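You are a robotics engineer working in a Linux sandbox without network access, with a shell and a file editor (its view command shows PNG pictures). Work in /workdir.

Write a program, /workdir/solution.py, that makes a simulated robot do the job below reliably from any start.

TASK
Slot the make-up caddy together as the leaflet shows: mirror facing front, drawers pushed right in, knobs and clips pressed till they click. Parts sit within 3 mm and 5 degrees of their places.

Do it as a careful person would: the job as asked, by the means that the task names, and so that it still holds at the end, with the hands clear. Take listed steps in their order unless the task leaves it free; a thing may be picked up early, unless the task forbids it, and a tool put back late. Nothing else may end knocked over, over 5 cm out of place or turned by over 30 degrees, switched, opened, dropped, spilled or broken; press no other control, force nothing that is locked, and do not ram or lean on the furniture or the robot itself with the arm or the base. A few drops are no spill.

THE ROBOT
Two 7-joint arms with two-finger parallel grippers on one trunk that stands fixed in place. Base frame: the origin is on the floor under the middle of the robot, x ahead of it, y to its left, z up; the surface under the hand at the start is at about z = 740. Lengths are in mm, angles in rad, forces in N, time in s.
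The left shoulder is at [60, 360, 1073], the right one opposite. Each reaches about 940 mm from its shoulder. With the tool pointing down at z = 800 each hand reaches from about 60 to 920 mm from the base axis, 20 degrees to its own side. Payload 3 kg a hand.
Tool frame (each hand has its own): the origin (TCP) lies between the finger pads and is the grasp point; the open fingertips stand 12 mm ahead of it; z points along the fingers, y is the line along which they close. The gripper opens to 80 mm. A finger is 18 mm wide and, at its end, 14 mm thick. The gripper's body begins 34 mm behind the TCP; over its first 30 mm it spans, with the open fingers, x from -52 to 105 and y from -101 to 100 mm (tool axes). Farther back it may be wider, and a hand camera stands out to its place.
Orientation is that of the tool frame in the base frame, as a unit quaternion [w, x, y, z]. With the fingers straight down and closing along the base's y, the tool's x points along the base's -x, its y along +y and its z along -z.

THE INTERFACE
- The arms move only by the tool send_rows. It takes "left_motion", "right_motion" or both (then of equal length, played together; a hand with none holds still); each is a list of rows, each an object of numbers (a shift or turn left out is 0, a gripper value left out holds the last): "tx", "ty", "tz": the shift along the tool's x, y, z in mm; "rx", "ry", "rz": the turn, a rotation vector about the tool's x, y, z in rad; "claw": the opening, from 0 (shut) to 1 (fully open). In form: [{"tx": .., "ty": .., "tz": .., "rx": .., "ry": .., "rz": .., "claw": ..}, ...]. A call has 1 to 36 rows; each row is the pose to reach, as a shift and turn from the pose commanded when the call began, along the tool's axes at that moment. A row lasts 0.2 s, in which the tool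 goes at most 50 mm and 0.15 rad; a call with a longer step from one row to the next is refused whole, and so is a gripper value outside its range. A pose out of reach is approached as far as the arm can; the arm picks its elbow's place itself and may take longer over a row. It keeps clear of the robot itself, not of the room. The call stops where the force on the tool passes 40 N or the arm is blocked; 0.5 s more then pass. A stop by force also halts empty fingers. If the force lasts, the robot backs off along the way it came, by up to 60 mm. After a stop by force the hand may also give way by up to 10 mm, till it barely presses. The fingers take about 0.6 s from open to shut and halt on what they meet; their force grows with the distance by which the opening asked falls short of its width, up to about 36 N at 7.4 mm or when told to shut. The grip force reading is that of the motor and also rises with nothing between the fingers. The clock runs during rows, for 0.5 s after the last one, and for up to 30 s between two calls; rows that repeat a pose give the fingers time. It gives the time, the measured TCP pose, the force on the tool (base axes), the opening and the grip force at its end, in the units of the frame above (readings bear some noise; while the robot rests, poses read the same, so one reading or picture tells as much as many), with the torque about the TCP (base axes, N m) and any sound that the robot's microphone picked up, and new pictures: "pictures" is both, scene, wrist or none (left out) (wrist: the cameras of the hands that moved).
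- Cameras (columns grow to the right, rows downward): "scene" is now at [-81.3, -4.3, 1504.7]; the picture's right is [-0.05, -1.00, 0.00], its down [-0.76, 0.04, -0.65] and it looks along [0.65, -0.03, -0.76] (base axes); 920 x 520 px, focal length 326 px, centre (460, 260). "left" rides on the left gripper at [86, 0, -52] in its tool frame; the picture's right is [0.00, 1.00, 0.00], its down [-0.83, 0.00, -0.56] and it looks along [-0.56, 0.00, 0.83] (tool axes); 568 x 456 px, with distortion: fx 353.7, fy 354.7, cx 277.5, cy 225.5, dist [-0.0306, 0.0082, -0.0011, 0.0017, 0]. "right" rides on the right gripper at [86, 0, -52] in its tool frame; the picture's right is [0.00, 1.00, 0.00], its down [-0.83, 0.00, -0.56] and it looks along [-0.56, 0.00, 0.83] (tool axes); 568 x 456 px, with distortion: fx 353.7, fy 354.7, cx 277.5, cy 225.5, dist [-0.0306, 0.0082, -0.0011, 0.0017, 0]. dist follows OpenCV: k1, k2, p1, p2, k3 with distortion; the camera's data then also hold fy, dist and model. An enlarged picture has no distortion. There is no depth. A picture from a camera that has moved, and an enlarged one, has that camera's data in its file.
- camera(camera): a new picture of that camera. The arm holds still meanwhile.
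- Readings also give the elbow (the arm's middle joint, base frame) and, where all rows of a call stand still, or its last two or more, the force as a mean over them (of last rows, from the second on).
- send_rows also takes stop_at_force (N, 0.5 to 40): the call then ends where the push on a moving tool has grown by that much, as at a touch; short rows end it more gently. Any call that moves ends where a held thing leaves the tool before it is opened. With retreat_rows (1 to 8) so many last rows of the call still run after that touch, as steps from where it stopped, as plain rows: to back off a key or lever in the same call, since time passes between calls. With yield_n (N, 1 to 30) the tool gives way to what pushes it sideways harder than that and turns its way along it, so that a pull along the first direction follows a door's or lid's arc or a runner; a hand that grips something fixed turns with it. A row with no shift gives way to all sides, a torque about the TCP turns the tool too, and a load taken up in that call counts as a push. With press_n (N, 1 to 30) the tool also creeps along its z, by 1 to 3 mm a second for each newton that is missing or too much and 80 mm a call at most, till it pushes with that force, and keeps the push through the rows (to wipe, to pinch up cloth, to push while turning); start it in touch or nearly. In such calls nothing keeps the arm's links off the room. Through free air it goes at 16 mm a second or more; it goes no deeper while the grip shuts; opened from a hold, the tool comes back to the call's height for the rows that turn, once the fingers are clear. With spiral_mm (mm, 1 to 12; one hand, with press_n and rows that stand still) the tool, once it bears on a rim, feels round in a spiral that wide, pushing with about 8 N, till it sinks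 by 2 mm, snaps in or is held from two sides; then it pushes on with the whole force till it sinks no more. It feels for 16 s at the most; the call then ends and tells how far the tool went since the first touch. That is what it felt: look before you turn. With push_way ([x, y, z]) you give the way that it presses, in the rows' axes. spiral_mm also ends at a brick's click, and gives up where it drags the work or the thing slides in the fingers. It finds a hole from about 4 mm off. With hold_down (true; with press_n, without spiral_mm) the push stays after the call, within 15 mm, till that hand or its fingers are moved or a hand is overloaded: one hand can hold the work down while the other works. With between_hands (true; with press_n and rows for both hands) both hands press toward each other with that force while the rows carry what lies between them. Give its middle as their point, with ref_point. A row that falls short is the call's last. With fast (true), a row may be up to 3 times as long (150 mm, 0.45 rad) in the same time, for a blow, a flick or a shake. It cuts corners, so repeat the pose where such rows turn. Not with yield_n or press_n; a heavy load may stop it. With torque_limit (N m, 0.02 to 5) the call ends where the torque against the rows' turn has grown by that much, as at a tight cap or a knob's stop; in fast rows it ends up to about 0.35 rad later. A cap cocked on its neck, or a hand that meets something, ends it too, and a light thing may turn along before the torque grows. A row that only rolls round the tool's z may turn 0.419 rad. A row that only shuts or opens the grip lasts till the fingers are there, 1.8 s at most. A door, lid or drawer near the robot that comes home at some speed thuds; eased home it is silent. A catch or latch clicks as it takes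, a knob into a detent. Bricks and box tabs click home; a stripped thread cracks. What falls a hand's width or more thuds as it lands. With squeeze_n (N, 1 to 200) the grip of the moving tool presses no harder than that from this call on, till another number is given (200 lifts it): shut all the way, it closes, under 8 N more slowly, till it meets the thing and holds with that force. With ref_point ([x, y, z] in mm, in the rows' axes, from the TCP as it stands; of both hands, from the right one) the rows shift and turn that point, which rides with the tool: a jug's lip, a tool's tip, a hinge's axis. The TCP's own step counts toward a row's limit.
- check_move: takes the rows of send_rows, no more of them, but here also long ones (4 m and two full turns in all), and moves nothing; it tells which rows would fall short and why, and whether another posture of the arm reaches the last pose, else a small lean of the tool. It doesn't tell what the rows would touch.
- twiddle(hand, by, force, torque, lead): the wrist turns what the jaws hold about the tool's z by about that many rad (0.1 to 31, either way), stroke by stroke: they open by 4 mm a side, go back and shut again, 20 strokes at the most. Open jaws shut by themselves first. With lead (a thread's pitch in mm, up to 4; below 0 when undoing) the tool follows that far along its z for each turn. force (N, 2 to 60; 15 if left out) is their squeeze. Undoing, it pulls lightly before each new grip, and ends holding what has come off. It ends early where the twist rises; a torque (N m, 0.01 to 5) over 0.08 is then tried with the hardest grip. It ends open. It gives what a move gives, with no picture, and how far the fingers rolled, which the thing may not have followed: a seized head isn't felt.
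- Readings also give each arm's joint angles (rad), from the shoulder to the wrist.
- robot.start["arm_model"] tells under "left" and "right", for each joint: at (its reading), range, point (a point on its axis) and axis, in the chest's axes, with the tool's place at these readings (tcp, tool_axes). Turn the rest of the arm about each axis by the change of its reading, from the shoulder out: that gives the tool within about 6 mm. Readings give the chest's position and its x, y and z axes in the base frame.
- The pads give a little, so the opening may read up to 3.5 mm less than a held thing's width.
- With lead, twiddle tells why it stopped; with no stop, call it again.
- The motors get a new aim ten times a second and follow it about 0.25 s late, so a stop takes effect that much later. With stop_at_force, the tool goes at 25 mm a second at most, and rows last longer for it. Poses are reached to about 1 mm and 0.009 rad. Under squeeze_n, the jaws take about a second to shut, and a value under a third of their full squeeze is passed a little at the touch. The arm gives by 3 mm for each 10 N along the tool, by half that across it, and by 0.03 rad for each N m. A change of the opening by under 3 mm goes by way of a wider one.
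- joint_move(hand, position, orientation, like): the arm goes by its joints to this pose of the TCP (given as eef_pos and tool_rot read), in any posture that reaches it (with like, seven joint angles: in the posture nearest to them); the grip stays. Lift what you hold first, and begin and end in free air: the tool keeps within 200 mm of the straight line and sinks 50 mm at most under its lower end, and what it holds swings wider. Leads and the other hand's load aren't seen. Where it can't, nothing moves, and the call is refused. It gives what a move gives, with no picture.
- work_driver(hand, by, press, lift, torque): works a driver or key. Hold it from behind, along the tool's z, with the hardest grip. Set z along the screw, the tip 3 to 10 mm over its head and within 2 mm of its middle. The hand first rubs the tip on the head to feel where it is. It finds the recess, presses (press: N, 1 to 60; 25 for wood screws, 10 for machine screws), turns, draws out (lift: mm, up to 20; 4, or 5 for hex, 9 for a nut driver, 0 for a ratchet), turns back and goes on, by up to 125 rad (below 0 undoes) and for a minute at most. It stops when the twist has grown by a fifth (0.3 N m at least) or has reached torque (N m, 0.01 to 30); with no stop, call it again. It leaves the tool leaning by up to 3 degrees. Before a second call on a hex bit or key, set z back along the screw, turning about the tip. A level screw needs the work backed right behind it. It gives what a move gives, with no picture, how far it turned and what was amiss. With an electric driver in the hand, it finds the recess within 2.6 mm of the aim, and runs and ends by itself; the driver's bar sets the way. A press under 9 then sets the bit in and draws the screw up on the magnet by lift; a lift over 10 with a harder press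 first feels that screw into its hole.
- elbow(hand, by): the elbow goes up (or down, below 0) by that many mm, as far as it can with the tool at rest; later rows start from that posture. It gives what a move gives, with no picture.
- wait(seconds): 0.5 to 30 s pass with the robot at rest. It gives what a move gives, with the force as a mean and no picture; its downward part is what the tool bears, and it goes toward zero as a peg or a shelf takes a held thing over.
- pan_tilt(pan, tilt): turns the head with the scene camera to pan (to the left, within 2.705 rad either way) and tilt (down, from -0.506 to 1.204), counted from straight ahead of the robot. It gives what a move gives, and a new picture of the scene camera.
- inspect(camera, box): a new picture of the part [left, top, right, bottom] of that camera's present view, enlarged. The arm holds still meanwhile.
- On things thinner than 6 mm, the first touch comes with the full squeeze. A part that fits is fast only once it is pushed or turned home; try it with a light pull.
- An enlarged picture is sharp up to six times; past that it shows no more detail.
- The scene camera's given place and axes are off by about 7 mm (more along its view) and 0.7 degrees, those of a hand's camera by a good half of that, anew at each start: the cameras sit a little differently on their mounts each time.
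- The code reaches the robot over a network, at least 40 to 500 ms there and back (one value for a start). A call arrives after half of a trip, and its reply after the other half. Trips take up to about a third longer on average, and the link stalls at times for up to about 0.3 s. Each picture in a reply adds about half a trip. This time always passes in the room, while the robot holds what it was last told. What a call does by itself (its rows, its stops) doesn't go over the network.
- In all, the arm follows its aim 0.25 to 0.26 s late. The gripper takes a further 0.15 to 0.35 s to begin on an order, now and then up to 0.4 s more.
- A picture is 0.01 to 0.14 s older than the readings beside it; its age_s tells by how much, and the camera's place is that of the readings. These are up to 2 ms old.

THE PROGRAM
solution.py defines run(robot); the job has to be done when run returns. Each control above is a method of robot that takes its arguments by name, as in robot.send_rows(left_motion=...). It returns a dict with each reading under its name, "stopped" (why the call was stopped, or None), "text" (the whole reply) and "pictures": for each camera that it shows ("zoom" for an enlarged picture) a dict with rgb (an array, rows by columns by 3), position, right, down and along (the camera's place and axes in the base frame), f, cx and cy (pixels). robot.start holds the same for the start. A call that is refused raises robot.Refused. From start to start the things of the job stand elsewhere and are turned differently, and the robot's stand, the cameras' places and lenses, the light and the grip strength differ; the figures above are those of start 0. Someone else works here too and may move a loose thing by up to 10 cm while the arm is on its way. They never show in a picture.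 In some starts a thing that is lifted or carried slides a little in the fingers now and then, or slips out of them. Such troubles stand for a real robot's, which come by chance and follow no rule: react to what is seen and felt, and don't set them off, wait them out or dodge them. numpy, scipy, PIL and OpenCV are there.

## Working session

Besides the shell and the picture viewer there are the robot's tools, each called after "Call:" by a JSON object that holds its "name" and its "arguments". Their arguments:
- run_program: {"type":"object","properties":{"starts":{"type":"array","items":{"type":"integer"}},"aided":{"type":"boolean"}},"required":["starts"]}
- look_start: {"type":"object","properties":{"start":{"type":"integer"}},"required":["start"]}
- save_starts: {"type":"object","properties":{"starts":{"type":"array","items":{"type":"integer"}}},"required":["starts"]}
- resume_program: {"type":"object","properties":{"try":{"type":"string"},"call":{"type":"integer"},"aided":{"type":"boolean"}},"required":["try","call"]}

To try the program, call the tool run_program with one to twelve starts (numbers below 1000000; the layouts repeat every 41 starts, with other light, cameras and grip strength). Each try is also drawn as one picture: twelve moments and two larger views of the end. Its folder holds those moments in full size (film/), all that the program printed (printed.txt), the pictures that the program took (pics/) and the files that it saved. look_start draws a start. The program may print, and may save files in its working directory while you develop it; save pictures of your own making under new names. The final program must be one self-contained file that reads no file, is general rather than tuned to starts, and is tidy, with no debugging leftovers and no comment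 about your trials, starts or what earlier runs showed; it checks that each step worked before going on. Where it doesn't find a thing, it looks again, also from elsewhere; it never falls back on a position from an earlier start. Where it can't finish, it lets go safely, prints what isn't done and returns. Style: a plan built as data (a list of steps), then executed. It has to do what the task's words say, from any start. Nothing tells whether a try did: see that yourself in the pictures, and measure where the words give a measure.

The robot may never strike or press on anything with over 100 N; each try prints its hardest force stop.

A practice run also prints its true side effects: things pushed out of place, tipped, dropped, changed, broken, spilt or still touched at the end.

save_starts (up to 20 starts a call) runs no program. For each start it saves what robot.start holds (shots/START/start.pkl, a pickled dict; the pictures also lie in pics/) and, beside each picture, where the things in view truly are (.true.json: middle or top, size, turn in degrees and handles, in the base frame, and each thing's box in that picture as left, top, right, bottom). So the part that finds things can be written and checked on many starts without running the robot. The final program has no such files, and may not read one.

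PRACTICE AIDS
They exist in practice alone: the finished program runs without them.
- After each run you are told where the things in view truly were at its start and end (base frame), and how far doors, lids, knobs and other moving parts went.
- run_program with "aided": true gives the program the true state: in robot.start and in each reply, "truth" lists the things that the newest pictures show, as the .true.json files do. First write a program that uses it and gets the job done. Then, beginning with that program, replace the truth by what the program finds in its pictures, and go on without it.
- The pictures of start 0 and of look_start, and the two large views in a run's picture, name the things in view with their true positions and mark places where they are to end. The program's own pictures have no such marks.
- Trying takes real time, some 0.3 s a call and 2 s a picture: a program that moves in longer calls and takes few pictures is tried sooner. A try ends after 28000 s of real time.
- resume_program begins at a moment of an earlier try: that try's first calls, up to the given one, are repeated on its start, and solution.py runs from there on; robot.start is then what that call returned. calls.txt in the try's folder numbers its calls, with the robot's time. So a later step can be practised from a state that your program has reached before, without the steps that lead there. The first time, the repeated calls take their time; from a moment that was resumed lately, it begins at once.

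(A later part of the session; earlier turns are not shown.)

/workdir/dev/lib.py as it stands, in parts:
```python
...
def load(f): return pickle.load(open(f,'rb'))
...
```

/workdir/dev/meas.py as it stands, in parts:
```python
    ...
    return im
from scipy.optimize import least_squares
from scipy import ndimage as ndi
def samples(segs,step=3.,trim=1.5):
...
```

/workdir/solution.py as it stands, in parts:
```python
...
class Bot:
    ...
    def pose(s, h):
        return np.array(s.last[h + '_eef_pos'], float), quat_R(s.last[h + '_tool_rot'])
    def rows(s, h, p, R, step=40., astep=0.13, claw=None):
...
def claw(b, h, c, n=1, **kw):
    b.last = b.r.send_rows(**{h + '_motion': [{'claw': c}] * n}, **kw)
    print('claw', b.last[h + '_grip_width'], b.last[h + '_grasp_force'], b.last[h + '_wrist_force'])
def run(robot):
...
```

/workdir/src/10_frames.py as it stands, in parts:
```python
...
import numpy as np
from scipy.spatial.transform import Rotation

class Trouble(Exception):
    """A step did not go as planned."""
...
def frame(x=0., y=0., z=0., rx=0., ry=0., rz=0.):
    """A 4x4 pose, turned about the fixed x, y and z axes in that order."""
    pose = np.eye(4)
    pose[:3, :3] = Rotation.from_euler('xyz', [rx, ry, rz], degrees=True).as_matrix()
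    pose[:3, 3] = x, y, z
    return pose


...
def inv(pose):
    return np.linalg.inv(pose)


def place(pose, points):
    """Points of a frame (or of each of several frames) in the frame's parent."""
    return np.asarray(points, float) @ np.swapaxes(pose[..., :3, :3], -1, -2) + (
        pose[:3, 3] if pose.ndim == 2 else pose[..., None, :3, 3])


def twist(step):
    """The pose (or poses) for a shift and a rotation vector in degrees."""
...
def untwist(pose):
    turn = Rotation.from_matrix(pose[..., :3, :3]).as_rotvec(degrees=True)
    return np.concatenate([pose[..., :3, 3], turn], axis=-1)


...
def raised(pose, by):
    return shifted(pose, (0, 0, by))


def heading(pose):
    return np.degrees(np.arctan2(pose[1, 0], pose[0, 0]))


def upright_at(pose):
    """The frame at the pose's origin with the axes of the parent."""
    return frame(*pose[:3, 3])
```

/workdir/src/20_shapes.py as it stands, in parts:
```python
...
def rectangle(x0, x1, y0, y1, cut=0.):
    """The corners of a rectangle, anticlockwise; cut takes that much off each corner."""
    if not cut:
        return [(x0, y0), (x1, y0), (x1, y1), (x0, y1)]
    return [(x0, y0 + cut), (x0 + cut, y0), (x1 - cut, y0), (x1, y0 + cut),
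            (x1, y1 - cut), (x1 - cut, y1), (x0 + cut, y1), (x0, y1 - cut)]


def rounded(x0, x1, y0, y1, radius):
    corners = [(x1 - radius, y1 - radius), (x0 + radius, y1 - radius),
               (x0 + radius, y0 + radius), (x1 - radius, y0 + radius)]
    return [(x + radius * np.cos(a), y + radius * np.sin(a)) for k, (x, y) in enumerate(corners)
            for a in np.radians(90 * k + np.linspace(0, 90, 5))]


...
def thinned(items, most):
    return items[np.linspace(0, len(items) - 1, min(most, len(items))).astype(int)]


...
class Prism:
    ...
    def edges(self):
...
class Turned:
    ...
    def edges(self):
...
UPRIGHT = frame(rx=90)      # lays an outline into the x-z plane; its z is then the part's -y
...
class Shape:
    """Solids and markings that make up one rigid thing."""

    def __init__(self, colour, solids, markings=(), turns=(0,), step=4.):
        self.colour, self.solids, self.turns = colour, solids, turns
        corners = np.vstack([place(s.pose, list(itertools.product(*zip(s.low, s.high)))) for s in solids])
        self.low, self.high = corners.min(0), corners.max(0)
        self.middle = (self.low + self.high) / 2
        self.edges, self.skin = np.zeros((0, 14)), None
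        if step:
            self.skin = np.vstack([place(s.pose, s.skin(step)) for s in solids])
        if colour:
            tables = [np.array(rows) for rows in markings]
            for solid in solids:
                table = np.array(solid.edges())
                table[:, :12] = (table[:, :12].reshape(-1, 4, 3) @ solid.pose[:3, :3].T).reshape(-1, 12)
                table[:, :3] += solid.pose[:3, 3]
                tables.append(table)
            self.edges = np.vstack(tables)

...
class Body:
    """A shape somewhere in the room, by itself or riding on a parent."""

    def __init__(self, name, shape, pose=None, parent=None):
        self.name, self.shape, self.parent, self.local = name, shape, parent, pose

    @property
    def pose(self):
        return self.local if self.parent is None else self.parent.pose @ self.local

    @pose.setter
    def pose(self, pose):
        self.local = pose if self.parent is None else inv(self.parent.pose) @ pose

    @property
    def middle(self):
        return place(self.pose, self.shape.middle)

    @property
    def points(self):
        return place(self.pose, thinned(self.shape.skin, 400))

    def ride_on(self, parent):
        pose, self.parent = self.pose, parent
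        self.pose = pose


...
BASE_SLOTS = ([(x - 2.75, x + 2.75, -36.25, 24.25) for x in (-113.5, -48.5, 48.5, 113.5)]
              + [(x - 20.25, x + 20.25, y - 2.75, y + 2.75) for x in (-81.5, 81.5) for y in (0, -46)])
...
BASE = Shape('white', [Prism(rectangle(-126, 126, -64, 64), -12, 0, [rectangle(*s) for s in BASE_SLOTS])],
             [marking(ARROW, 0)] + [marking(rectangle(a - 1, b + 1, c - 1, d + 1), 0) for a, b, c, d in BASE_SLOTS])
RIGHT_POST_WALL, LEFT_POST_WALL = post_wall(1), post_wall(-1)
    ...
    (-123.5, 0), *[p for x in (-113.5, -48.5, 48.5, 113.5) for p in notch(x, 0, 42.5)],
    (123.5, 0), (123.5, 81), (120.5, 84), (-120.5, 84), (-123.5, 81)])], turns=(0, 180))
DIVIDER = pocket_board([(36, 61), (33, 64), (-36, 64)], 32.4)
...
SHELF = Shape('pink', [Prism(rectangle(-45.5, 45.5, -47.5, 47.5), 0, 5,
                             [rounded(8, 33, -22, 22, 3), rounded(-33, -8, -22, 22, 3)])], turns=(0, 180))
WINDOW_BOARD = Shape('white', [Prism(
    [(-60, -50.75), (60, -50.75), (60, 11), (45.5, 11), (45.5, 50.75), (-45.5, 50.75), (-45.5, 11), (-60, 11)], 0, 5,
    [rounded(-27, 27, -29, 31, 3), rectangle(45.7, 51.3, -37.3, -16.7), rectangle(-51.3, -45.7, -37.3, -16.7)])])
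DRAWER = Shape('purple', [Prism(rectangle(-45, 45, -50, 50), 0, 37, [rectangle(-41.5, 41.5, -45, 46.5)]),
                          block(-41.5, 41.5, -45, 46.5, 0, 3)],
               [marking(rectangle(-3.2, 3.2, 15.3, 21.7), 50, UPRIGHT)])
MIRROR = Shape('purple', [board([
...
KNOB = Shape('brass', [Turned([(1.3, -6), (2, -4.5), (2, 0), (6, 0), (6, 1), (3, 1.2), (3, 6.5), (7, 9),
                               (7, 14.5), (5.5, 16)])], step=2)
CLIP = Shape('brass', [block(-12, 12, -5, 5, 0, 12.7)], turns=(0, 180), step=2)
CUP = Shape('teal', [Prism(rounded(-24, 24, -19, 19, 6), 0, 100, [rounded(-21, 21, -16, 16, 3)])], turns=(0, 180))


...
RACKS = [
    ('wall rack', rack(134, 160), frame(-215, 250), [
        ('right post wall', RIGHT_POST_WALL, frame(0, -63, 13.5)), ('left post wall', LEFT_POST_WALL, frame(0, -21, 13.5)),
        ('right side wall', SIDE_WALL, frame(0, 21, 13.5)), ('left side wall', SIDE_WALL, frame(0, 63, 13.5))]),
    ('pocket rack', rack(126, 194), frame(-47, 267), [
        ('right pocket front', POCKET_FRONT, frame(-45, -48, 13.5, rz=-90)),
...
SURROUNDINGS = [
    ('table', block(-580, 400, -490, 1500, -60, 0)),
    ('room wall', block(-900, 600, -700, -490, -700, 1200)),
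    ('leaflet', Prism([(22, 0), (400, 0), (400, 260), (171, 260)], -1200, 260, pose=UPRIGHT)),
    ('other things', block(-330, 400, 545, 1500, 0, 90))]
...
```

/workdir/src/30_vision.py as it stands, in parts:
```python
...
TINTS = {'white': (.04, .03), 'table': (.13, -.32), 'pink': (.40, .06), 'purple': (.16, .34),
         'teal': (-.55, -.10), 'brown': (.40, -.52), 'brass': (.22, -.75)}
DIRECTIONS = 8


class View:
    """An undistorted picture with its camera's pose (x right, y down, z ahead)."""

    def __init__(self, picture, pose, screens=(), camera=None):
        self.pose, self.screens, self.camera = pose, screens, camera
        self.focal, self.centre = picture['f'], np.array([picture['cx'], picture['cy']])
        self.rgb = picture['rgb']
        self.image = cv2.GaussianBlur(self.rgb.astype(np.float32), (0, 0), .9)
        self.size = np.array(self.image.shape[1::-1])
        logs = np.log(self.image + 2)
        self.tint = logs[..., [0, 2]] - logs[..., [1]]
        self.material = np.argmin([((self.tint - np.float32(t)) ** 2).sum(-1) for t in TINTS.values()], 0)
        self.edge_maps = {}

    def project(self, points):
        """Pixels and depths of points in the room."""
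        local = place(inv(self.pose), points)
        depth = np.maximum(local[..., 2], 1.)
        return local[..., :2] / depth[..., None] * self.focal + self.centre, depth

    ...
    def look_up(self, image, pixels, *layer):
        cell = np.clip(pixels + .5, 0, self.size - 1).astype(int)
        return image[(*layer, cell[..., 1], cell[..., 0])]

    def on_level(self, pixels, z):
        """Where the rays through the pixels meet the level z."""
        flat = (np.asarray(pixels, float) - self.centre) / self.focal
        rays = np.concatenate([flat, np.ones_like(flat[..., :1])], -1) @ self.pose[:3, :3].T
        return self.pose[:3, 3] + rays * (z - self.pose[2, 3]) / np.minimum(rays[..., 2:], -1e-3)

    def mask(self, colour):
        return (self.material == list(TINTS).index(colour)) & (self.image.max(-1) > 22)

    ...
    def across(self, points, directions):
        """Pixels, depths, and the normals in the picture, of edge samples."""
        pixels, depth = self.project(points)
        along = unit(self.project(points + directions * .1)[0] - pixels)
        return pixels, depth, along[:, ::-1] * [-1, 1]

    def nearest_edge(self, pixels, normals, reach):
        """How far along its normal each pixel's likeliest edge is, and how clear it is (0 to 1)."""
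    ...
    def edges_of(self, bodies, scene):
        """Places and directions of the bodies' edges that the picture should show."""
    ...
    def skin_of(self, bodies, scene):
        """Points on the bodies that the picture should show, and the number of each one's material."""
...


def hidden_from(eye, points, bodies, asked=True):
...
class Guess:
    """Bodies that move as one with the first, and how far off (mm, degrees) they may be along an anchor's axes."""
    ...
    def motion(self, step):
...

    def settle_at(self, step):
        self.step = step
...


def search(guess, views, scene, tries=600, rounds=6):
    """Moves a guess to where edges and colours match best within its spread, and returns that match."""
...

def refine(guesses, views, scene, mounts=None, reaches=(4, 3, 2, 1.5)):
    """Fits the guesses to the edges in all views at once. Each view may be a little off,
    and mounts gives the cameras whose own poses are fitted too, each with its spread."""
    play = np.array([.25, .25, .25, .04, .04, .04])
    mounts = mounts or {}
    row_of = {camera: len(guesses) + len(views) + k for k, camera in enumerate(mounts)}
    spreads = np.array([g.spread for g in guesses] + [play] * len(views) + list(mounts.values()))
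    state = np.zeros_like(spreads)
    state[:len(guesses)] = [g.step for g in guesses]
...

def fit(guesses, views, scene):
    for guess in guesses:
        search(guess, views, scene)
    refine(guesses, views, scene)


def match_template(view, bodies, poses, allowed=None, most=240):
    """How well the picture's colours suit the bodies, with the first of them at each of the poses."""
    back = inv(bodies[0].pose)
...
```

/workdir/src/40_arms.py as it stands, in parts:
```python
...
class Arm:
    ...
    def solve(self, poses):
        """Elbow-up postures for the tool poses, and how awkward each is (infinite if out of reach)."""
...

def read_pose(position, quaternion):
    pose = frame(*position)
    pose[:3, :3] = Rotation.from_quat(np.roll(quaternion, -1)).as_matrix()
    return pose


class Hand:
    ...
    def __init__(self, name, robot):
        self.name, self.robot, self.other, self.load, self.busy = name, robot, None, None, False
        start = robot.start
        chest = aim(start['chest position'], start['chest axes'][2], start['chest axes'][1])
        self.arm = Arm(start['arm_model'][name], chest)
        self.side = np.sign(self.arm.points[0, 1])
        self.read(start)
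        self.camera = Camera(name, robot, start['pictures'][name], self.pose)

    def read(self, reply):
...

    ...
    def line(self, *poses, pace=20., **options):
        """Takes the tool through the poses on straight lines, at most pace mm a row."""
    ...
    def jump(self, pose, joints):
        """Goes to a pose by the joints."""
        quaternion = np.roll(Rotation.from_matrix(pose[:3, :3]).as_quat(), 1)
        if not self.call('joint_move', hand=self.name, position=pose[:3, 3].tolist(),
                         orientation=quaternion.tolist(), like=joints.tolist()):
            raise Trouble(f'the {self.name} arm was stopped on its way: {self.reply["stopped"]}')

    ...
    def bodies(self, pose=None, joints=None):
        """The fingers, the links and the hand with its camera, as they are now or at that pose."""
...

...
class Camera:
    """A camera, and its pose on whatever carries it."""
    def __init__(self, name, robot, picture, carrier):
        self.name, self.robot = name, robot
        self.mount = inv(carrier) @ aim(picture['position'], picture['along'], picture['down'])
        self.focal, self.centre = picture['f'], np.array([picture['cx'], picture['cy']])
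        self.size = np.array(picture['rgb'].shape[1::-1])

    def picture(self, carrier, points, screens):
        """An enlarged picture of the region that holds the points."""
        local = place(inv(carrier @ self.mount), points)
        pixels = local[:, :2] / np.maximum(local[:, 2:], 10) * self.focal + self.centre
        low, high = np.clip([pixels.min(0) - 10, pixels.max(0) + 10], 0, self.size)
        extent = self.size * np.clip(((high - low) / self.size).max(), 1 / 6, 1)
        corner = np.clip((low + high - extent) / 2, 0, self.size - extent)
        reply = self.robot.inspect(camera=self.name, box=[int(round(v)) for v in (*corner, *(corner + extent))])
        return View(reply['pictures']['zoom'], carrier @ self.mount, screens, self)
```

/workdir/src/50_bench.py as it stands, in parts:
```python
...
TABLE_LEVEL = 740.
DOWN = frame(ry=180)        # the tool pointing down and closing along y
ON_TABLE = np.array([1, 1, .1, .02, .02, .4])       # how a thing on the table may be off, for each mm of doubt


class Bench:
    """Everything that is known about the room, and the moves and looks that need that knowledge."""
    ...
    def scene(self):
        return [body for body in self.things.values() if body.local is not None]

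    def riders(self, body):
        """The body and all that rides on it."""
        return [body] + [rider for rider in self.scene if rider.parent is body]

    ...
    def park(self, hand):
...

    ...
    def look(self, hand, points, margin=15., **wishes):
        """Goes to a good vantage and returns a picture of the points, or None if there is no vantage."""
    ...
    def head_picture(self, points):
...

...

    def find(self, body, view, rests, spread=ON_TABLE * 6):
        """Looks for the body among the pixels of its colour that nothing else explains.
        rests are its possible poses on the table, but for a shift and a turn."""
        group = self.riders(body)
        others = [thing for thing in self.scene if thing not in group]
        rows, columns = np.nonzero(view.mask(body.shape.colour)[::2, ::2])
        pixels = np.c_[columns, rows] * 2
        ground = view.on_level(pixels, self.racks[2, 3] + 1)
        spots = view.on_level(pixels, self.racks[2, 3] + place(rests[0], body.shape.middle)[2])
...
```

View /workdir/pics/m1.png

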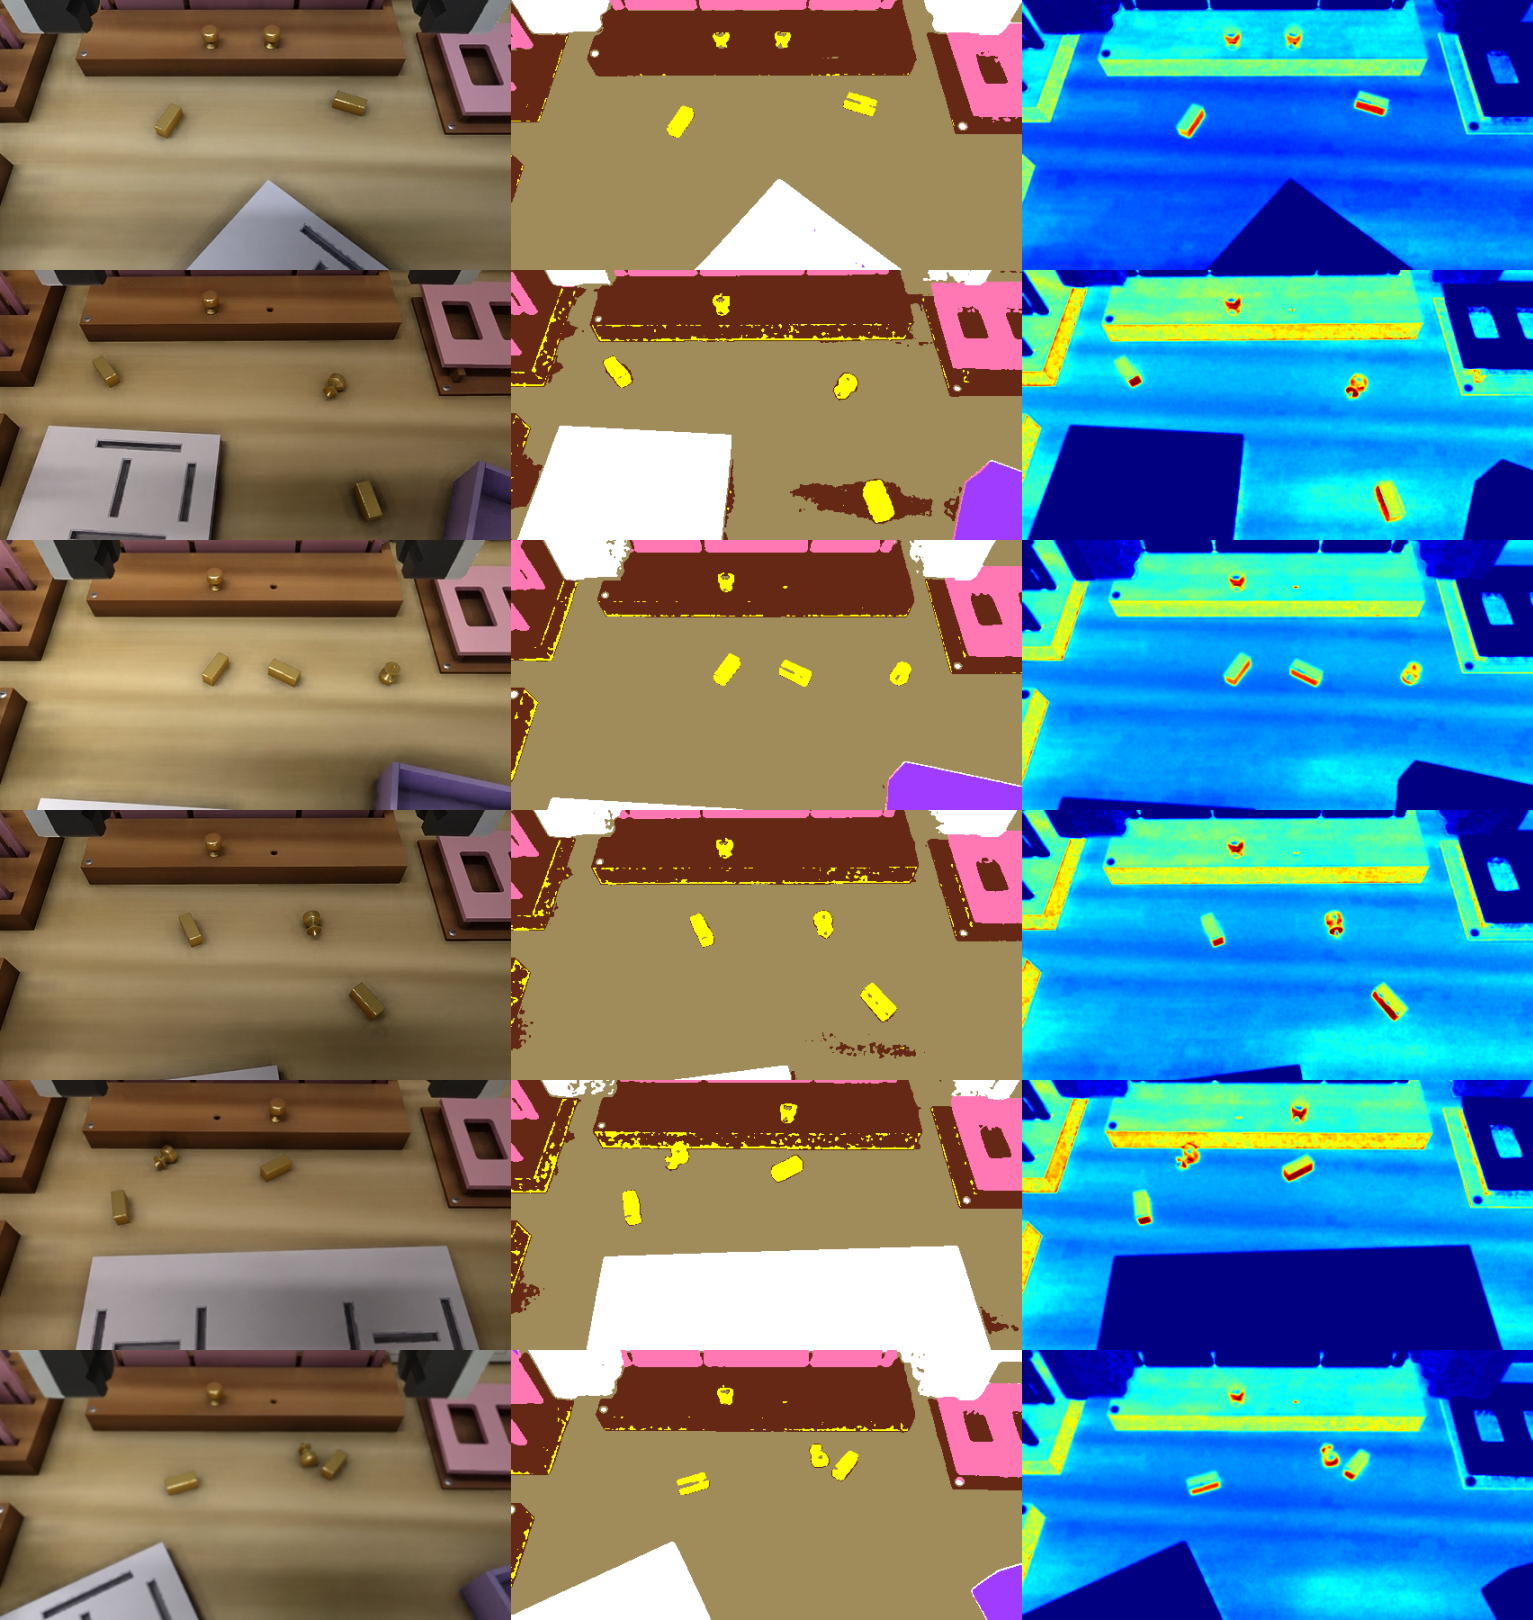

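```bash
cd /workdir/src && python - <<'E'
import re
s=open('30_vision.py').read()
a=s.index("def refine("); b=s.index("def fit(")
s=s[:a]+'''def refine(guesses, views, scene):
    """Fits the guesses to the edges in all views at once; each view may be a little off as well."""
    spreads = np.array([guess.spread for guess in guesses] + [VIEW_PLAY] * len(views))
    state = np.array([guess.step for guess in guesses] + [np.zeros(6)] * len(views))
    first = [view.pose for view in views]

    def pull(gradient, points, pose):
        turn = np.cross(points - pose[:3, 3], gradient) * np.radians(1)
        return np.c_[gradient @ pose[:3, :3], turn @ pose[:3, :3]]

    for reach in (4, 3, 2, 1.5):
        rows = []
        for (v, view), (g, guess) in itertools.product(enumerate(views), enumerate(guesses)):
            points, directions = view.edges_of(guess.bodies, scene)
            if not len(points):
                continue
            pixels, depth, normals = view.across(points, directions)
            offset, clear = view.nearest_edge(pixels, normals, reach)
            slant = ((pixels - view.centre) * normals).sum(1)
            gradient = np.c_[normals * view.focal, -slant] @ view.pose[:3, :3].T / depth[:, None]
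            jacobian = np.zeros((len(points), *state.shape))
            jacobian[:, g] = pull(gradient, points, guess.anchor @ frame(*guess.step[:3]))
            jacobian[:, len(guesses) + v] = -pull(gradient, points, view.pose)
            noise = np.hypot(.4, .15 * view.focal / depth)
            rows.append((jacobian.reshape(len(points), -1) / noise[:, None], offset / noise, clear,
                         np.full(len(points), g)))
        if not rows:
            break
        jacobian, offset, clear, owner = (np.concatenate(part) for part in zip(*rows))
        change, prior = np.zeros(state.size), spreads.ravel() ** -2.
        for slack in (reach, reach / 2, 1, 1):
            weight = .5 * clear / (1 + ((offset - jacobian @ change) / max(slack, 1)) ** 2)
            change = np.linalg.solve((jacobian.T * weight) @ jacobian + np.diag(prior),
                                     jacobian.T @ (weight * offset) - prior * state.ravel())
        state += change.reshape(state.shape)
        agrees = (clear > .3) & (abs(offset - jacobian @ change) < 2)
        for g, guess in enumerate(guesses):
            guess.settle_at(state[g])
            guess.seen = int((owner == g).sum())
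            guess.support = agrees[owner == g].sum() / max(guess.seen, 8)
        for view, pose, step in zip(views, first, state[len(guesses):]):
            view.pose = pose @ twist(step)
    for view, pose in zip(views, first):
        view.pose = pose


'''+s[b:]
s=s.replace("DIRECTIONS = 8\n","DIRECTIONS = 8\nVIEW_PLAY = (.25, .25, .25, .04, .04, .04)\n")
s=s.replace("screens=(), camera=None):\n        self.pose, self.screens, self.camera = pose, screens, camera","screens=(), cast=(0, 0)):\n        self.pose, self.screens = pose, screens")
s=s.replace("self.tint = logs[..., [0, 2]] - logs[..., [1]]","self.tint = logs[..., [0, 2]] - logs[..., [1]] - np.float32(cast)")
s=s.replace('''    refine(guesses, views, scene)


def match_template''','''    refine(guesses, views, scene)
    return min(guess.support for guess in guesses)


def match_template''')
s+='''

def colour_match(view, body, allowed, scene):
    """How much of the body shows its colour, times how much of that colour round it the body explains."""
    skin = view.skin_of([body], scene)[0]
    around = view.project(padded(body.points, 4))[0]
    pixels = thinned(np.argwhere(allowed)[:, ::-1], 20000)
    hull = cv2.fillConvexPoly(np.zeros(allowed.shape, np.uint8), cv2.convexHull(np.int32(around)), 1)
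    pixels = thinned(pixels[view.look_up(hull, pixels) > 0], 400)
    if len(skin) < 10 or not len(pixels):
        return 0.
    explained = hidden_from(view.pose[:3, 3], view.on_level(pixels, body.points[:, 2].min() - 1), [body])
    return min(view.look_up(allowed, view.project(skin)[0]).mean() + .15, 1) * min(explained.mean() + .15, 1)


def find(group, view, others, level, inside):
    """Looks for the group's first body, at rest, among those pixels of its colour that the others don't explain.
    level is the table's; inside tells where to look at all. Returns how sure it is and the body's pose."""
    body, eye, before = group[0], view.pose[:3, 3], group[0].local
    shape = body.shape
    pixels = np.argwhere(view.mask(shape.colour)[::2, ::2])[:, ::-1] * 2
    alike = [other for other in others if other.shape.colour == shape.colour]
    pixels = pixels[~hidden_from(eye, view.on_level(pixels, level), alike + list(view.screens))]
    seeds = []
    for rest, turns in shape.rests:
        middle = place(rest, shape.middle)
        spots = view.on_level(pixels, level + middle[2])
        free = inside(spots)
        free &= ~hidden_from(eye, spots, others, free)
        allowed = np.zeros(view.material.shape, np.uint8)
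        allowed[pixels[free, 1], pixels[free, 0]] = 1
        allowed = cv2.morphologyEx(cv2.dilate(allowed, np.ones((3, 3))), cv2.MORPH_OPEN, np.ones((4, 4)))
        closed = np.argwhere(cv2.morphologyEx(allowed, cv2.MORPH_CLOSE, np.ones((41, 41))))
        if len(closed) < 20:
            continue
        spots = view.on_level(closed[np.random.default_rng(0).integers(len(closed), size=700), ::-1], level + middle[2])
        shifts = twist(np.c_[spots - [0, 0, middle[2]], np.zeros_like(spots)])
        poses = np.concatenate([shifts @ frame(rz=turn) @ frame(*-middle[:2]) @ rest for turn in range(0, turns, 12)])
        body.pose = poses[0]
        scores = match_template(view, [body], poses, allowed > 0, 80)
        for _ in range(8):
            seed = poses[scores.argmax()]
            if scores.max() > .4:
                seeds.append((seed, allowed > 0))
            apart = untwist(inv(seed) @ poses)
            scores[(np.linalg.norm(apart[:, :3], axis=1) < shape.size / 4) & (np.linalg.norm(apart[:, 3:], axis=1) < 30)] = 0
    best = 0., None
    for seed, allowed in seeds:
        body.pose = seed
        doubt = min(shape.size / 10, 6)
        guess = Guess(group, (doubt, doubt, .6, .5, .5, 5))
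        search(guess, [view], others + group, tries=240, rounds=5)
        refine([guess], [view], others + group)
        quality = guess.support * colour_match(view, body, allowed, others)
        best = max(best, (quality, body.pose), key=lambda result: result[0])
    body.local = before
    return best
'''
open('30_vision.py','w').write(s)

s=open('10_frames.py').read()
s=s.replace('''def upright_at(pose):
    """The frame at the pose's origin with the axes of the parent."""
    return frame(*pose[:3, 3])
''','''def backed(tool, by):
    """The tool's pose drawn back along its fingers."""
    return tool @ frame(z=-by)


def padded(points, margin):
    return np.vstack([points + margin * step for step in np.r_[np.eye(3), -np.eye(3)]])
''').replace("from scipy.spatial","from scipy.optimize import least_squares\nfrom scipy.spatial")
open('10_frames.py','w').write(s)

s=open('20_shapes.py').read()
s=s.replace('''    """Solids and markings that make up one rigid thing."""

    def __init__(self, colour, solids, markings=(), turns=(0,), step=4.):
        self.colour, self.solids, self.turns = colour, solids, turns''','''    """Solids and markings that make up one rigid thing. rests are the ways in which it lies on the table,
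    each a pose and the range of turns about the vertical that look different."""

    def __init__(self, colour, solids, markings=(), rests=(), step=4.):
        self.colour, self.solids, self.rests = colour, solids, rests''')
s=s.replace("self.middle = (self.low + self.high) / 2\n","self.middle, self.size = (self.low + self.high) / 2, np.linalg.norm(self.high - self.low)\n")
s=s.replace("for a, b, c, d in BASE_SLOTS])","for a, b, c, d in BASE_SLOTS],\n             [(frame(z=12), 360)])")
s=s.replace("(-123.5, 81)])], turns=(0, 180))","(-123.5, 81)])])")
s=s.replace("rounded(-33, -8, -22, 22, 3)])], turns=(0, 180))","rounded(-33, -8, -22, 22, 3)])],\n              rests=[(frame(z=16), 180)])")
s=s.replace("rectangle(-51.3, -45.7, -37.3, -16.7)])])","rectangle(-51.3, -45.7, -37.3, -16.7)])],\n    rests=[(frame(z=16), 360)])")
s=s.replace("50, UPRIGHT)])","50, UPRIGHT)], [(frame(), 360)])")
s=s.replace("(5.5, 16)])], step=2)","(5.5, 16)])], step=2,\n             rests=[(frame(z=22), 1), (frame(z=16, rx=180), 1), (frame(z=6.5, ry=88), 360)])")
s=s.replace("0, 12.7)], turns=(0, 180), step=2)","0, 12.7)], rests=[(frame(), 180)], step=2)")
s=s.replace("[rounded(-21, 21, -16, 16, 3)])], turns=(0, 180))","[rounded(-21, 21, -16, 16, 3)])],\n            rests=[(frame(), 180)])")
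open('20_shapes.py','w').write(s)

s=open('40_arms.py').read()
s=s.replace("self.name, self.robot = name, robot\n        self.mount","self.name, self.robot, self.cast = name, robot, np.zeros(2)\n        self.mount")
s=s.replace("carrier @ self.mount, screens, self)","carrier @ self.mount, screens, self.cast)")
s+='''
    def balance(self, view, white, scene):
        """Learns the camera's colour cast from a white body."""
        tints = view.look_up(view.tint, view.project(view.skin_of([white], scene)[0])[0])
        self.cast = self.cast + np.clip(np.median(tints, 0) - TINTS['white'], -.1, .1)
'''
open('40_arms.py','w').write(s)

s=open('50_bench.py').read()
s=s[:s.index("    def find(self")]+'''    def views_near(self, spot, radius):
        """Pictures of the table from the head and then from the hands, beginning round the spot."""
        def patch(centre, half):
            return centre + half * np.array([(x, y, 0) for x in (-1, 0, 1) for y in (-1, 0, 1)])

        for hand in (self.left, self.right):
            if not hand.busy:
                self.park(hand)
        yield self.head_picture(patch(spot, radius))
        spots = place(self.racks, [(x, y, 0) for x in (-110, -280, -450) for y in range(-380, 420, 195)])
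        for centre in [spot, *sorted(spots, key=lambda other: np.linalg.norm(other - spot))]:
            hands = [hand for hand in (self.left, self.right) if not hand.busy]
            hand = min(hands, key=lambda hand: np.linalg.norm(hand.arm.points[0] - centre))
            view = self.look(hand, patch(centre, 70), 60, slopes=(56, 70), distances=(300,))
            if view:
                yield view

    def locate(self, bodies, spot, radius=150.):
        """Finds the bodies, wherever on the table they are."""
        for body in bodies:
            body.parent = body.local = None
        for view in self.views_near(spot, radius):
            for body in bodies:
                if body.local is None:
                    group = self.riders(body)
                    others = [thing for thing in self.scene if thing not in group]
                    quality, pose = find(group, view, others, self.racks[2, 3], self.work_area)
                    if quality > .45:
                        body.pose = pose
            if all(body.local is not None for body in bodies):
                return
        raise Trouble('not found: ' + ', '.join(body.name for body in bodies if body.local is None))
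'''
s=s.replace('''        return [body for body in self.things.values() if body.local is not None]''','''        """The things whose places are known."""
        return [body for body in self.things.values() if body.known]''')
s=s.replace("for rider in self.scene if rider.parent is body]","for rider in self.things.values() if rider.parent is body]")
s=s.replace("ON_TABLE = np.array([1, 1, .1, .02, .02, .4])       # how a thing on the table may be off, for each mm of doubt\n","")
open('50_bench.py','w').write(s)
s=open('20_shapes.py').read()
s=s.replace('''    @property
    def middle(self):
        return place''','''    @property
    def known(self):
        return self.local is not None and getattr(self.parent, 'known', True)

    @property
    def middle(self):
        return place''')
open('20_shapes.py','w').write(s)
E
cat > 60_survey.py <<'E'


# ---------------------------------------------------------------------- getting to know the bench

LARGE_THINGS = {'base': BASE, 'lower drawer': DRAWER, 'upper drawer': DRAWER, 'cup': CUP,
                'shelf': SHELF, 'window board': WINDOW_BOARD}
SMALL_THINGS = {'left clip': CLIP, 'right clip': CLIP, 'lower knob': KNOB, 'upper knob': KNOB}


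def racked(bench):
    """The racks and the parts that stand in them."""
    return [body for name, *_ in RACKS for body in bench.riders(bench[name])]


def set_racks(bench, pose):
    bench.racks = pose
    for name, _, local, _ in RACKS:
        bench[name].pose = pose @ local
    bench.surroundings = [Body(name, Shape(None, [solid], step=0), pose) for name, solid in SURROUNDINGS]


def levelled(pose, z):
    return frame(*pose[:2, 3], z, rz=heading(pose))


def find_racks(bench):
    """Slides the racks' colours over the whole table, then fits their edges."""
    for hand in (bench.left, bench.right):
        hand.line(raised(hand.pose, max(TABLE_LEVEL + 330 - hand.pose[2, 3], 1)))
        bench.park(hand)
    for name, shape, _, parts in RACKS:
        bench.things[name] = Body(name, shape)
        bench.things.update({part: Body(part, form, pose, bench[name]) for part, form, pose in parts})
    grid = twist([(x, y, TABLE_LEVEL, 0, 0, turn) for x in range(550, 1050, 10) for y in range(-400, 300, 10)
                  for turn in (-12, -6, 0, 6, 12)])
    group = racked(bench)
    for pan in (0, -.4, .4):
        picture = bench.robot.pan_tilt(pan=pan, tilt=.85)['pictures']['scene']
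        bench.head = Camera('scene', bench.robot, picture, np.eye(4))
        set_racks(bench, grid[0])
        view = View(picture, bench.head.mount)
        set_racks(bench, grid[match_template(view, group, grid @ RACKS[0][2]).argmax()])
        view = bench.head_picture(padded(np.vstack([body.points for body in group]), 25))
        guess = Guess(group, (8, 8, 5, .5, .5, 2))
        if fit([guess], [view], group) > .45:
            seen = guess.motion(guess.step) @ bench.racks
            set_racks(bench, levelled(seen, TABLE_LEVEL))
            bench.head.mount = bench.racks @ inv(seen) @ bench.head.mount
            bench.head.balance(bench.head_picture(bench['left post wall'].points), bench['left post wall'], group)
            return
    raise Trouble('the racks with the parts were not found')


def sight_base(bench, hand):
    """The base as the hand's camera sees it from several sides: tool poses and the base in the camera's frame."""
    base, sightings = bench['base'], []
    ahead = np.degrees(np.arctan2(*(base.middle - hand.arm.points[0])[1::-1]))
    for turn, slope in ((0, 56), (-70, 45), (-35, 80), (70, 45), (35, 70), (0, 36)):
        view = bench.look(hand, base.points, headings=[ahead + turn * f for f in (1, .75, .5)],
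                          slopes=(slope,), distances=(260, 320))
        if view and fit([Guess([base], (7, 7, 4, .5, .5, 1.5))], [view], bench.scene) > .55:
            if not sightings:
                hand.camera.balance(view, base, bench.scene)
            sightings.append((hand.pose, inv(view.pose) @ base.pose))
        elif view:
            bench.locate([base], base.middle, 280)
            sightings = []
    return sightings


def calibrate(bench):
    """Finds how the cameras really sit on the hands: every view of the base must put it in the same place."""
    base, hands = bench['base'], (bench.left, bench.right)
    corners = np.array([(x, y, 0) for x in (-90, 90) for y in (-50, 50)])
    for _ in range(3):
        sightings = [sight_base(bench, hand) for hand in hands]
        start = levelled(base.pose, TABLE_LEVEL + 12)

        def misfit(steps):
            *mounts, shift = twist(steps.reshape(3, 6))
            off = [place(tool @ hand.camera.mount @ mount @ seen, corners) - place(start @ shift, corners)
                   for hand, mount, some in zip(hands, mounts, sightings) for tool, seen in some]
            return np.r_[np.ravel(off) / .4, steps / np.r_[4, 4, 5, .6, .6, .6, 4, 4, 5, .6, .6, .6, 50, 50, 3, .03, .03, 20]]

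        result = least_squares(misfit, np.zeros(18))
        if min(map(len, sightings)) >= 4 and np.std(result.fun[:-18]) * .4 < .6:
            for hand, step in zip(hands, result.x.reshape(3, 6)):
                hand.camera.mount = hand.camera.mount @ twist(step)
            base.pose = start @ twist(result.x[12:])
            return
    raise Trouble('the hand cameras could not be calibrated')


def survey(bench):
    """Finds every thing, and brings the three cameras into agreement."""
    find_racks(bench)
    bench.things.update({name: Body(name, shape) for name, shape in {**LARGE_THINGS, **SMALL_THINGS}.items()})
    bench.locate([bench['base']], place(bench.racks, (-280, 0, 0)), 300)
    calibrate(bench)
    group = racked(bench)
    views = [bench.look(hand, np.vstack([body.points for body in bench.riders(bench[name])]), distances=(330,))
             for hand, name in ((bench.right, 'back rack'), (bench.left, 'wall rack'))]
    guess = Guess(group, (10, 10, 1, .05, .05, 1))
    if not all(views) or fit([guess], views, bench.scene) < .5:
        raise Trouble('the racks were not seen from near by')
    seen = guess.motion(guess.step) @ bench.racks
    bench.head.mount = seen @ inv(bench.racks) @ bench.head.mount
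    set_racks(bench, levelled(seen, bench['base'].pose[2, 3] - 12))
    bench.locate([bench[name] for name in LARGE_THINGS if name != 'base'], place(bench.racks, (-200, 0, 0)), 400)
    bench.locate([bench[name] for name in SMALL_THINGS], place(bench.racks, (-130, 0, 0)), 170)
E
cat > 90_plan.py <<'E'


def run(robot):
    bench = Bench(robot)
    survey(bench)
E
cat > ../dev/wrap.py <<'E'


# ===== development wrapper =====
import pickle, time, traceback, copy, base64, zlib, sys
np.set_printoptions(precision=2, suppress=True, linewidth=170)
class Dev:
    n = 0; calls = 0; clock = 0.; truth = {}; f = None; quiet = 0; bench = None; t0 = time.time(); keep = True
def log(*a):
    if Dev.f is None: Dev.f = open('log.txt', 'w')
    print(*a, file=Dev.f, flush=True)
def say(*a): log(*a); print(*a)
def overlay(view, bodies, scene):
    im = np.clip(view.rgb[..., ::-1] * 1.2, 0, 255).astype(np.uint8); k = 1.5
    im = cv2.resize(im, None, fx=k, fy=k, interpolation=cv2.INTER_CUBIC)
    P, D = view.edges_of(bodies, scene) if bodies else ([], [])
    if len(P):
        px, d, n = view.across(P, D); off, cl = view.nearest_edge(px, n, 1.5)
        ok = (cl > .3) & (abs(off) < 2.5 * np.hypot(.4, .15 * view.focal / d))
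        for p, o in zip(px, ok): cv2.circle(im, tuple(np.int32(((p + .5) * k - .5) * 16)), 14, (0, 255, 0) if o else (0, 0, 255), -1, cv2.LINE_AA, 4)
    return np.ascontiguousarray(im[::-1, ::-1]) if view.pose[2, 1] > 0 else im
SHAPES = {id(v): k for k, v in list(globals().items()) if isinstance(v, Shape)}
SHAPES.update({id(r[1]): f'RACKS[{i}][1]' for i, r in enumerate(RACKS)})
def pack(b): return (b.name, SHAPES.get(id(b.shape)) or ((b.shape.solids[0].centres, b.shape.solids[0].radii) if isinstance(b.shape.solids[0], Balls) else None), b.pose)
def packview(v): return dict(png=cv2.imencode('.webp', v.rgb, [cv2.IMWRITE_WEBP_QUALITY, 97])[1], f=v.focal, c=v.centre, pose=v.pose, screens=[pack(b) for b in v.screens], cast=v.cast)
_init = View.__init__
def _vinit(self, picture, pose, screens=(), cast=(0, 0)): _init(self, picture, pose, screens, cast); self.cast = cast
View.__init__ = _vinit
_fit, _find = fit, find
def fit(guesses, views, scene):
    Dev.n += 1; tag = f'f{Dev.n:03d}'
    pickle.dump(dict(views=[packview(v) for v in views], scene=[pack(b) for b in scene], guesses=[([pack(b) for b in g.bodies], g.spread, g.anchor) for g in guesses]), open(tag + '.pkl', 'wb'))
    t = time.time(); r = _fit(guesses, views, scene)
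    log(f'  {tag} {time.time() - t:.1f}s', *[f'| {g.bodies[0].name} {g.step} sup {g.support:.2f} n {g.seen}' for g in guesses])
    ims = [overlay(v, sum((g.bodies for g in guesses), []), scene) for v in views]
    cv2.imwrite(tag + '.jpg', np.hstack([cv2.resize(i, (i.shape[1] * 684 // i.shape[0], 684)) for i in ims]), [1, 88])
    return r
def find(group, view, others, level, inside):
    Dev.n += 1; tag = f'f{Dev.n:03d}'
    pickle.dump(dict(views=[packview(view)], scene=[pack(b) for b in others], find=(group[0].name, SHAPES[id(group[0].shape)]), level=level, racks=Dev.bench.racks), open(tag + '.pkl', 'wb'))
    t = time.time(); q, pose = _find(group, view, others, level, inside)
    log(f'  {tag} {time.time() - t:.1f}s find {group[0].name} q {q:.2f}', None if pose is None else untwist(pose))
    b = [] if pose is None else [Body('x', group[0].shape, pose)]
    cv2.imwrite(tag + '.jpg', overlay(view, b, b + others), [1, 88])
    return q, pose
class Tap:
    def __init__(s, robot): s._r = robot; s.start = robot.start; s.Refused = robot.Refused
    def __getattr__(s, name):
        def call(**kw):
            r = getattr(s._r, name)(**kw); Dev.calls += 1
            tr = r.get('truth'); tr = tr.get('things') if isinstance(tr, dict) else tr
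            if tr: Dev.truth = tr
            if 'clock' in r: Dev.clock = r['clock']
            h = kw.get('hand') or ('left' if 'left_motion' in kw else 'right' if 'right_motion' in kw else None)
            if h:
                rows = kw.get(h + '_motion') or [{}]; opt = {k: v for k, v in kw.items() if not k.endswith('_motion') and k not in ('hand', 'position', 'orientation', 'like')}
                last = np.array([rows[-1].get(k, 0) for k in ('tx', 'ty', 'tz')])
                extra = [l for l in r['text'].split('\n') if ':' not in l[:22] or 'ound' in l]
                log(f'#{Dev.calls} {Dev.clock:.1f} {h[0]} {name[:5]} n{len(rows)} {last.round(1)}', rows[-1].get('claw', ''), opt or '', '->', np.array(r[h + '_eef_pos']), 'F', np.array(r[h + '_wrist_force']), 'T', np.array(r[h + '_torque']), 'w', r[h + '_grip_width'], ('STOP ' + r['stopped']) if r['stopped'] else '', ' '.join(extra)[:300])
            return r
        return call
_binit = Bench.__init__
def _bench(self, robot): _binit(self, robot); Dev.bench = self
Bench.__init__ = _bench
_ls = least_squares
def least_squares(*a, **k):
    r = _ls(*a, **k); log('  ls', r.x, 'rms', np.std(r.fun[:-18]) * .4); return r
def state_of(b):
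    par = lambda p: None if p is None else p.name
    return dict(things=[(n, SHAPES[id(t.shape)], t.local, par(t.parent)) for n, t in b.things.items()], racks=b.racks, calls=Dev.calls,
                cams={c.name: (c.mount, c.cast, c.focal, c.centre, c.size) for c in (b.left.camera, b.right.camera, b.head)},
                loads={h.name: h.load and h.load.name for h in (b.left, b.right)}, arms={h.name: h.arm.__dict__ for h in (b.left, b.right)})
def restore(b, st):
    hands = {'left': b.left, 'right': b.right}
    b.things = {n: Body(n, eval(s), l) for n, s, l, p in st['things']}
    for n, s, l, p in st['things']: b[n].parent = hands.get(p) or b.things.get(p)
    set_racks(b, st['racks'])
    b.head = Camera.__new__(Camera); b.head.name, b.head.robot = 'scene', b.robot
    for c in (b.left.camera, b.right.camera, b.head): c.mount, c.cast, c.focal, c.centre, c.size = st['cams'][c.name]
    for n, h in hands.items(): h.load = b.things.get(st['loads'][n])
    Dev.calls = st['calls']
RESUME = None; STOP = None; HOOK = None
_run = run
def run(robot):
    if RESUME:
        st = pickle.loads(zlib.decompress(base64.b64decode(RESUME))); start = dict(robot.start)
        start.update(arm_model=st['arm_model'], pictures={h: dict(position=[0, 0, 0], along=[0, 0, 1], down=[0, 1, 0], f=1, cx=0, cy=0, rgb=np.zeros((2, 2, 3))) for h in ('left', 'right')})
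        if 'left_eef_pos' not in start: start.update({k: v for k, v in robot.wait(seconds=.5).items() if k != 'pictures'})
        tap = Tap(robot); tap.start = start
    else: tap = Tap(robot)
    def wrapped(k, action):
        def go(bench, *a):
            if RESUME and k == st['k']: restore(bench, st)
            if k:
                pickle.dump(dict(state_of(bench), k=k, arm_model=tap.start['arm_model']), open(f'state{k:02d}.pkl', 'wb'))
            log(f'== step {k} {[x for x in a if isinstance(x, str)] or getattr(a[0] if a else action, "name", action.__name__)} calls {Dev.calls} clock {Dev.clock:.0f} real {time.time() - Dev.t0:.0f}')
            try: return action(bench, *a)
            except Trouble as e: log('TROUBLE', e); raise
        return go
    PLAN[:] = [(s[0], wrapped(k, s[1]), *s[2:]) for k, s in enumerate(PLAN)][st['k'] if RESUME else 0:STOP]
    if HOOK: PLAN.append(('hook', HOOK))
    try: _run(tap)
    except Exception: say(traceback.format_exc())
    log(f'end clock {Dev.clock:.0f} real {time.time() - Dev.t0:.0f} calls {Dev.calls}')
    b = Dev.bench
    for t in b.scene: log(t.name, getattr(t.parent, 'name', None), untwist(t.local))
E
cat > 90_plan.py <<'E'


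# ---------------------------------------------------------------------- the plan

PLAN = [
    ('find the parts', survey),
]


def run(robot):
    bench = Bench(robot)
    for index, (_, action, *arguments) in enumerate(PLAN):
        try:
            action(bench, *arguments)
        except Trouble as trouble:
            print(f'Stopped: {trouble}.')
            print('Not done: ' + '; '.join(step[0] for step in PLAN[index:]) + '.')
            return
    print('The caddy is assembled.')
E
cat > ../dev/build.py <<'E'
import glob,sys,argparse,zlib,base64,pickle
a=argparse.ArgumentParser(); a.add_argument('--final',action='store_true'); a.add_argument('--resume'); a.add_argument('--stop',type=int); a.add_argument('--hook'); a=a.parse_args()
s=''.join(open(f).read() for f in sorted(glob.glob('/workdir/src/[0-9]*.py')))
if not a.final:
    s+=open('/workdir/dev/wrap.py').read()
    if a.resume:
        r,k=a.resume.split(':'); raw=open(glob.glob(f'/workdir/runs/{r}*/state{int(k):02d}.pkl')[0],'rb').read()
        s+=f'RESUME = {base64.b64encode(zlib.compress(raw))!r}\n'; print('resume at call',pickle.loads(raw)['calls'])
    if a.stop: s+=f'STOP = {a.stop}\n'
    if a.hook: s+=open(f'/workdir/dev/{a.hook}').read()+'\nHOOK = hook\n'
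compile(s,'solution.py','exec'); open('/workdir/solution.py','w').write(s); print(s.count('\n'),'lines')
E
cd /workdir; python dev/build.py
```

```text
1338 lines
```

Call:
{"name": "run_program", "arguments": {"starts": [0], "aided": true}}

```text
start 0: the program ran to its end; ended at 42 s after 21 calls; force stops 0; side effects: none; picture: runs/011_start0/film.png
truly, at the start (base frame, mm): caddy base middle [478.0, -66.0, 746.0], turned -143.0 degrees; sloping side wall middle [578.0, 238.0, 792.0], turned -90.0 degrees; left post wall middle [578.0, 151.0, 830.0], turned -90.0 degrees; sloping side wall middle [578.0, 196.0, 792.0], turned -90.0 degrees; right post wall middle [578.0, 115.0, 830.0], turned -90.0 degrees; pocket front middle [701.0, 240.0, 772.0], turned 90.0 degrees; pocket divider middle [746.0, 240.0, 782.0], turned 90.0 degrees; pocket front middle [701.0, 144.0, 772.0], turned -90.0 degrees; pocket divider middle [746.0, 144.0, 782.0], turned -90.0 degrees; arched mirror middle [790.0, 192.0, 783.0], turned -90.0 degrees; long back board middle [793.0, -75.0, 788.0], turned -90.0 degrees; drawer shelf middle [726.0, -290.0, 758.0], turned -90.0 degrees; window board middle [724.0, -427.0, 758.0], turned -90.0 degrees; small drawer middle [583.0, -301.0, 759.0], turned -99.0 degrees; small drawer middle [555.0, -442.0, 759.0], turned -67.0 degrees; brush cup middle [702.0, 384.0, 790.0], turned 4.0 degrees
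truly, at the end (base frame, mm): caddy base middle [478.0, -66.0, 746.0], turned -143.0 degrees; sloping side wall middle [578.0, 238.0, 792.0], turned -90.0 degrees; left post wall middle [578.0, 151.0, 830.0], turned -90.0 degrees; sloping side wall middle [578.0, 196.0, 792.0], turned -90.0 degrees; right post wall middle [578.0, 115.0, 830.0], turned -90.0 degrees; pocket front middle [701.0, 240.0, 772.0], turned 90.0 degrees; pocket divider middle [746.0, 240.0, 782.0], turned 90.0 degrees; pocket front middle [701.0, 144.0, 772.0], turned -90.0 degrees; pocket divider middle [746.0, 144.0, 782.0], turned -90.0 degrees; arched mirror middle [790.0, 192.0, 783.0], turned -90.0 degrees; long back board middle [793.0, -75.0, 788.0], turned -90.0 degrees; window board middle [724.0, -427.0, 758.0], turned -90.0 degrees; small drawer middle [583.0, -301.0, 759.0], turned -99.0 degrees; small drawer middle [555.0, -442.0, 759.0], turned -67.0 degrees; brush cup middle [702.0, 384.0, 790.0], turned 4.0 degrees; drawer knob middle [705.0, -72.0, 750.0], turned 16.0 degrees
Stopped: there is no free way for the left hand.
Not done: find the parts.
```

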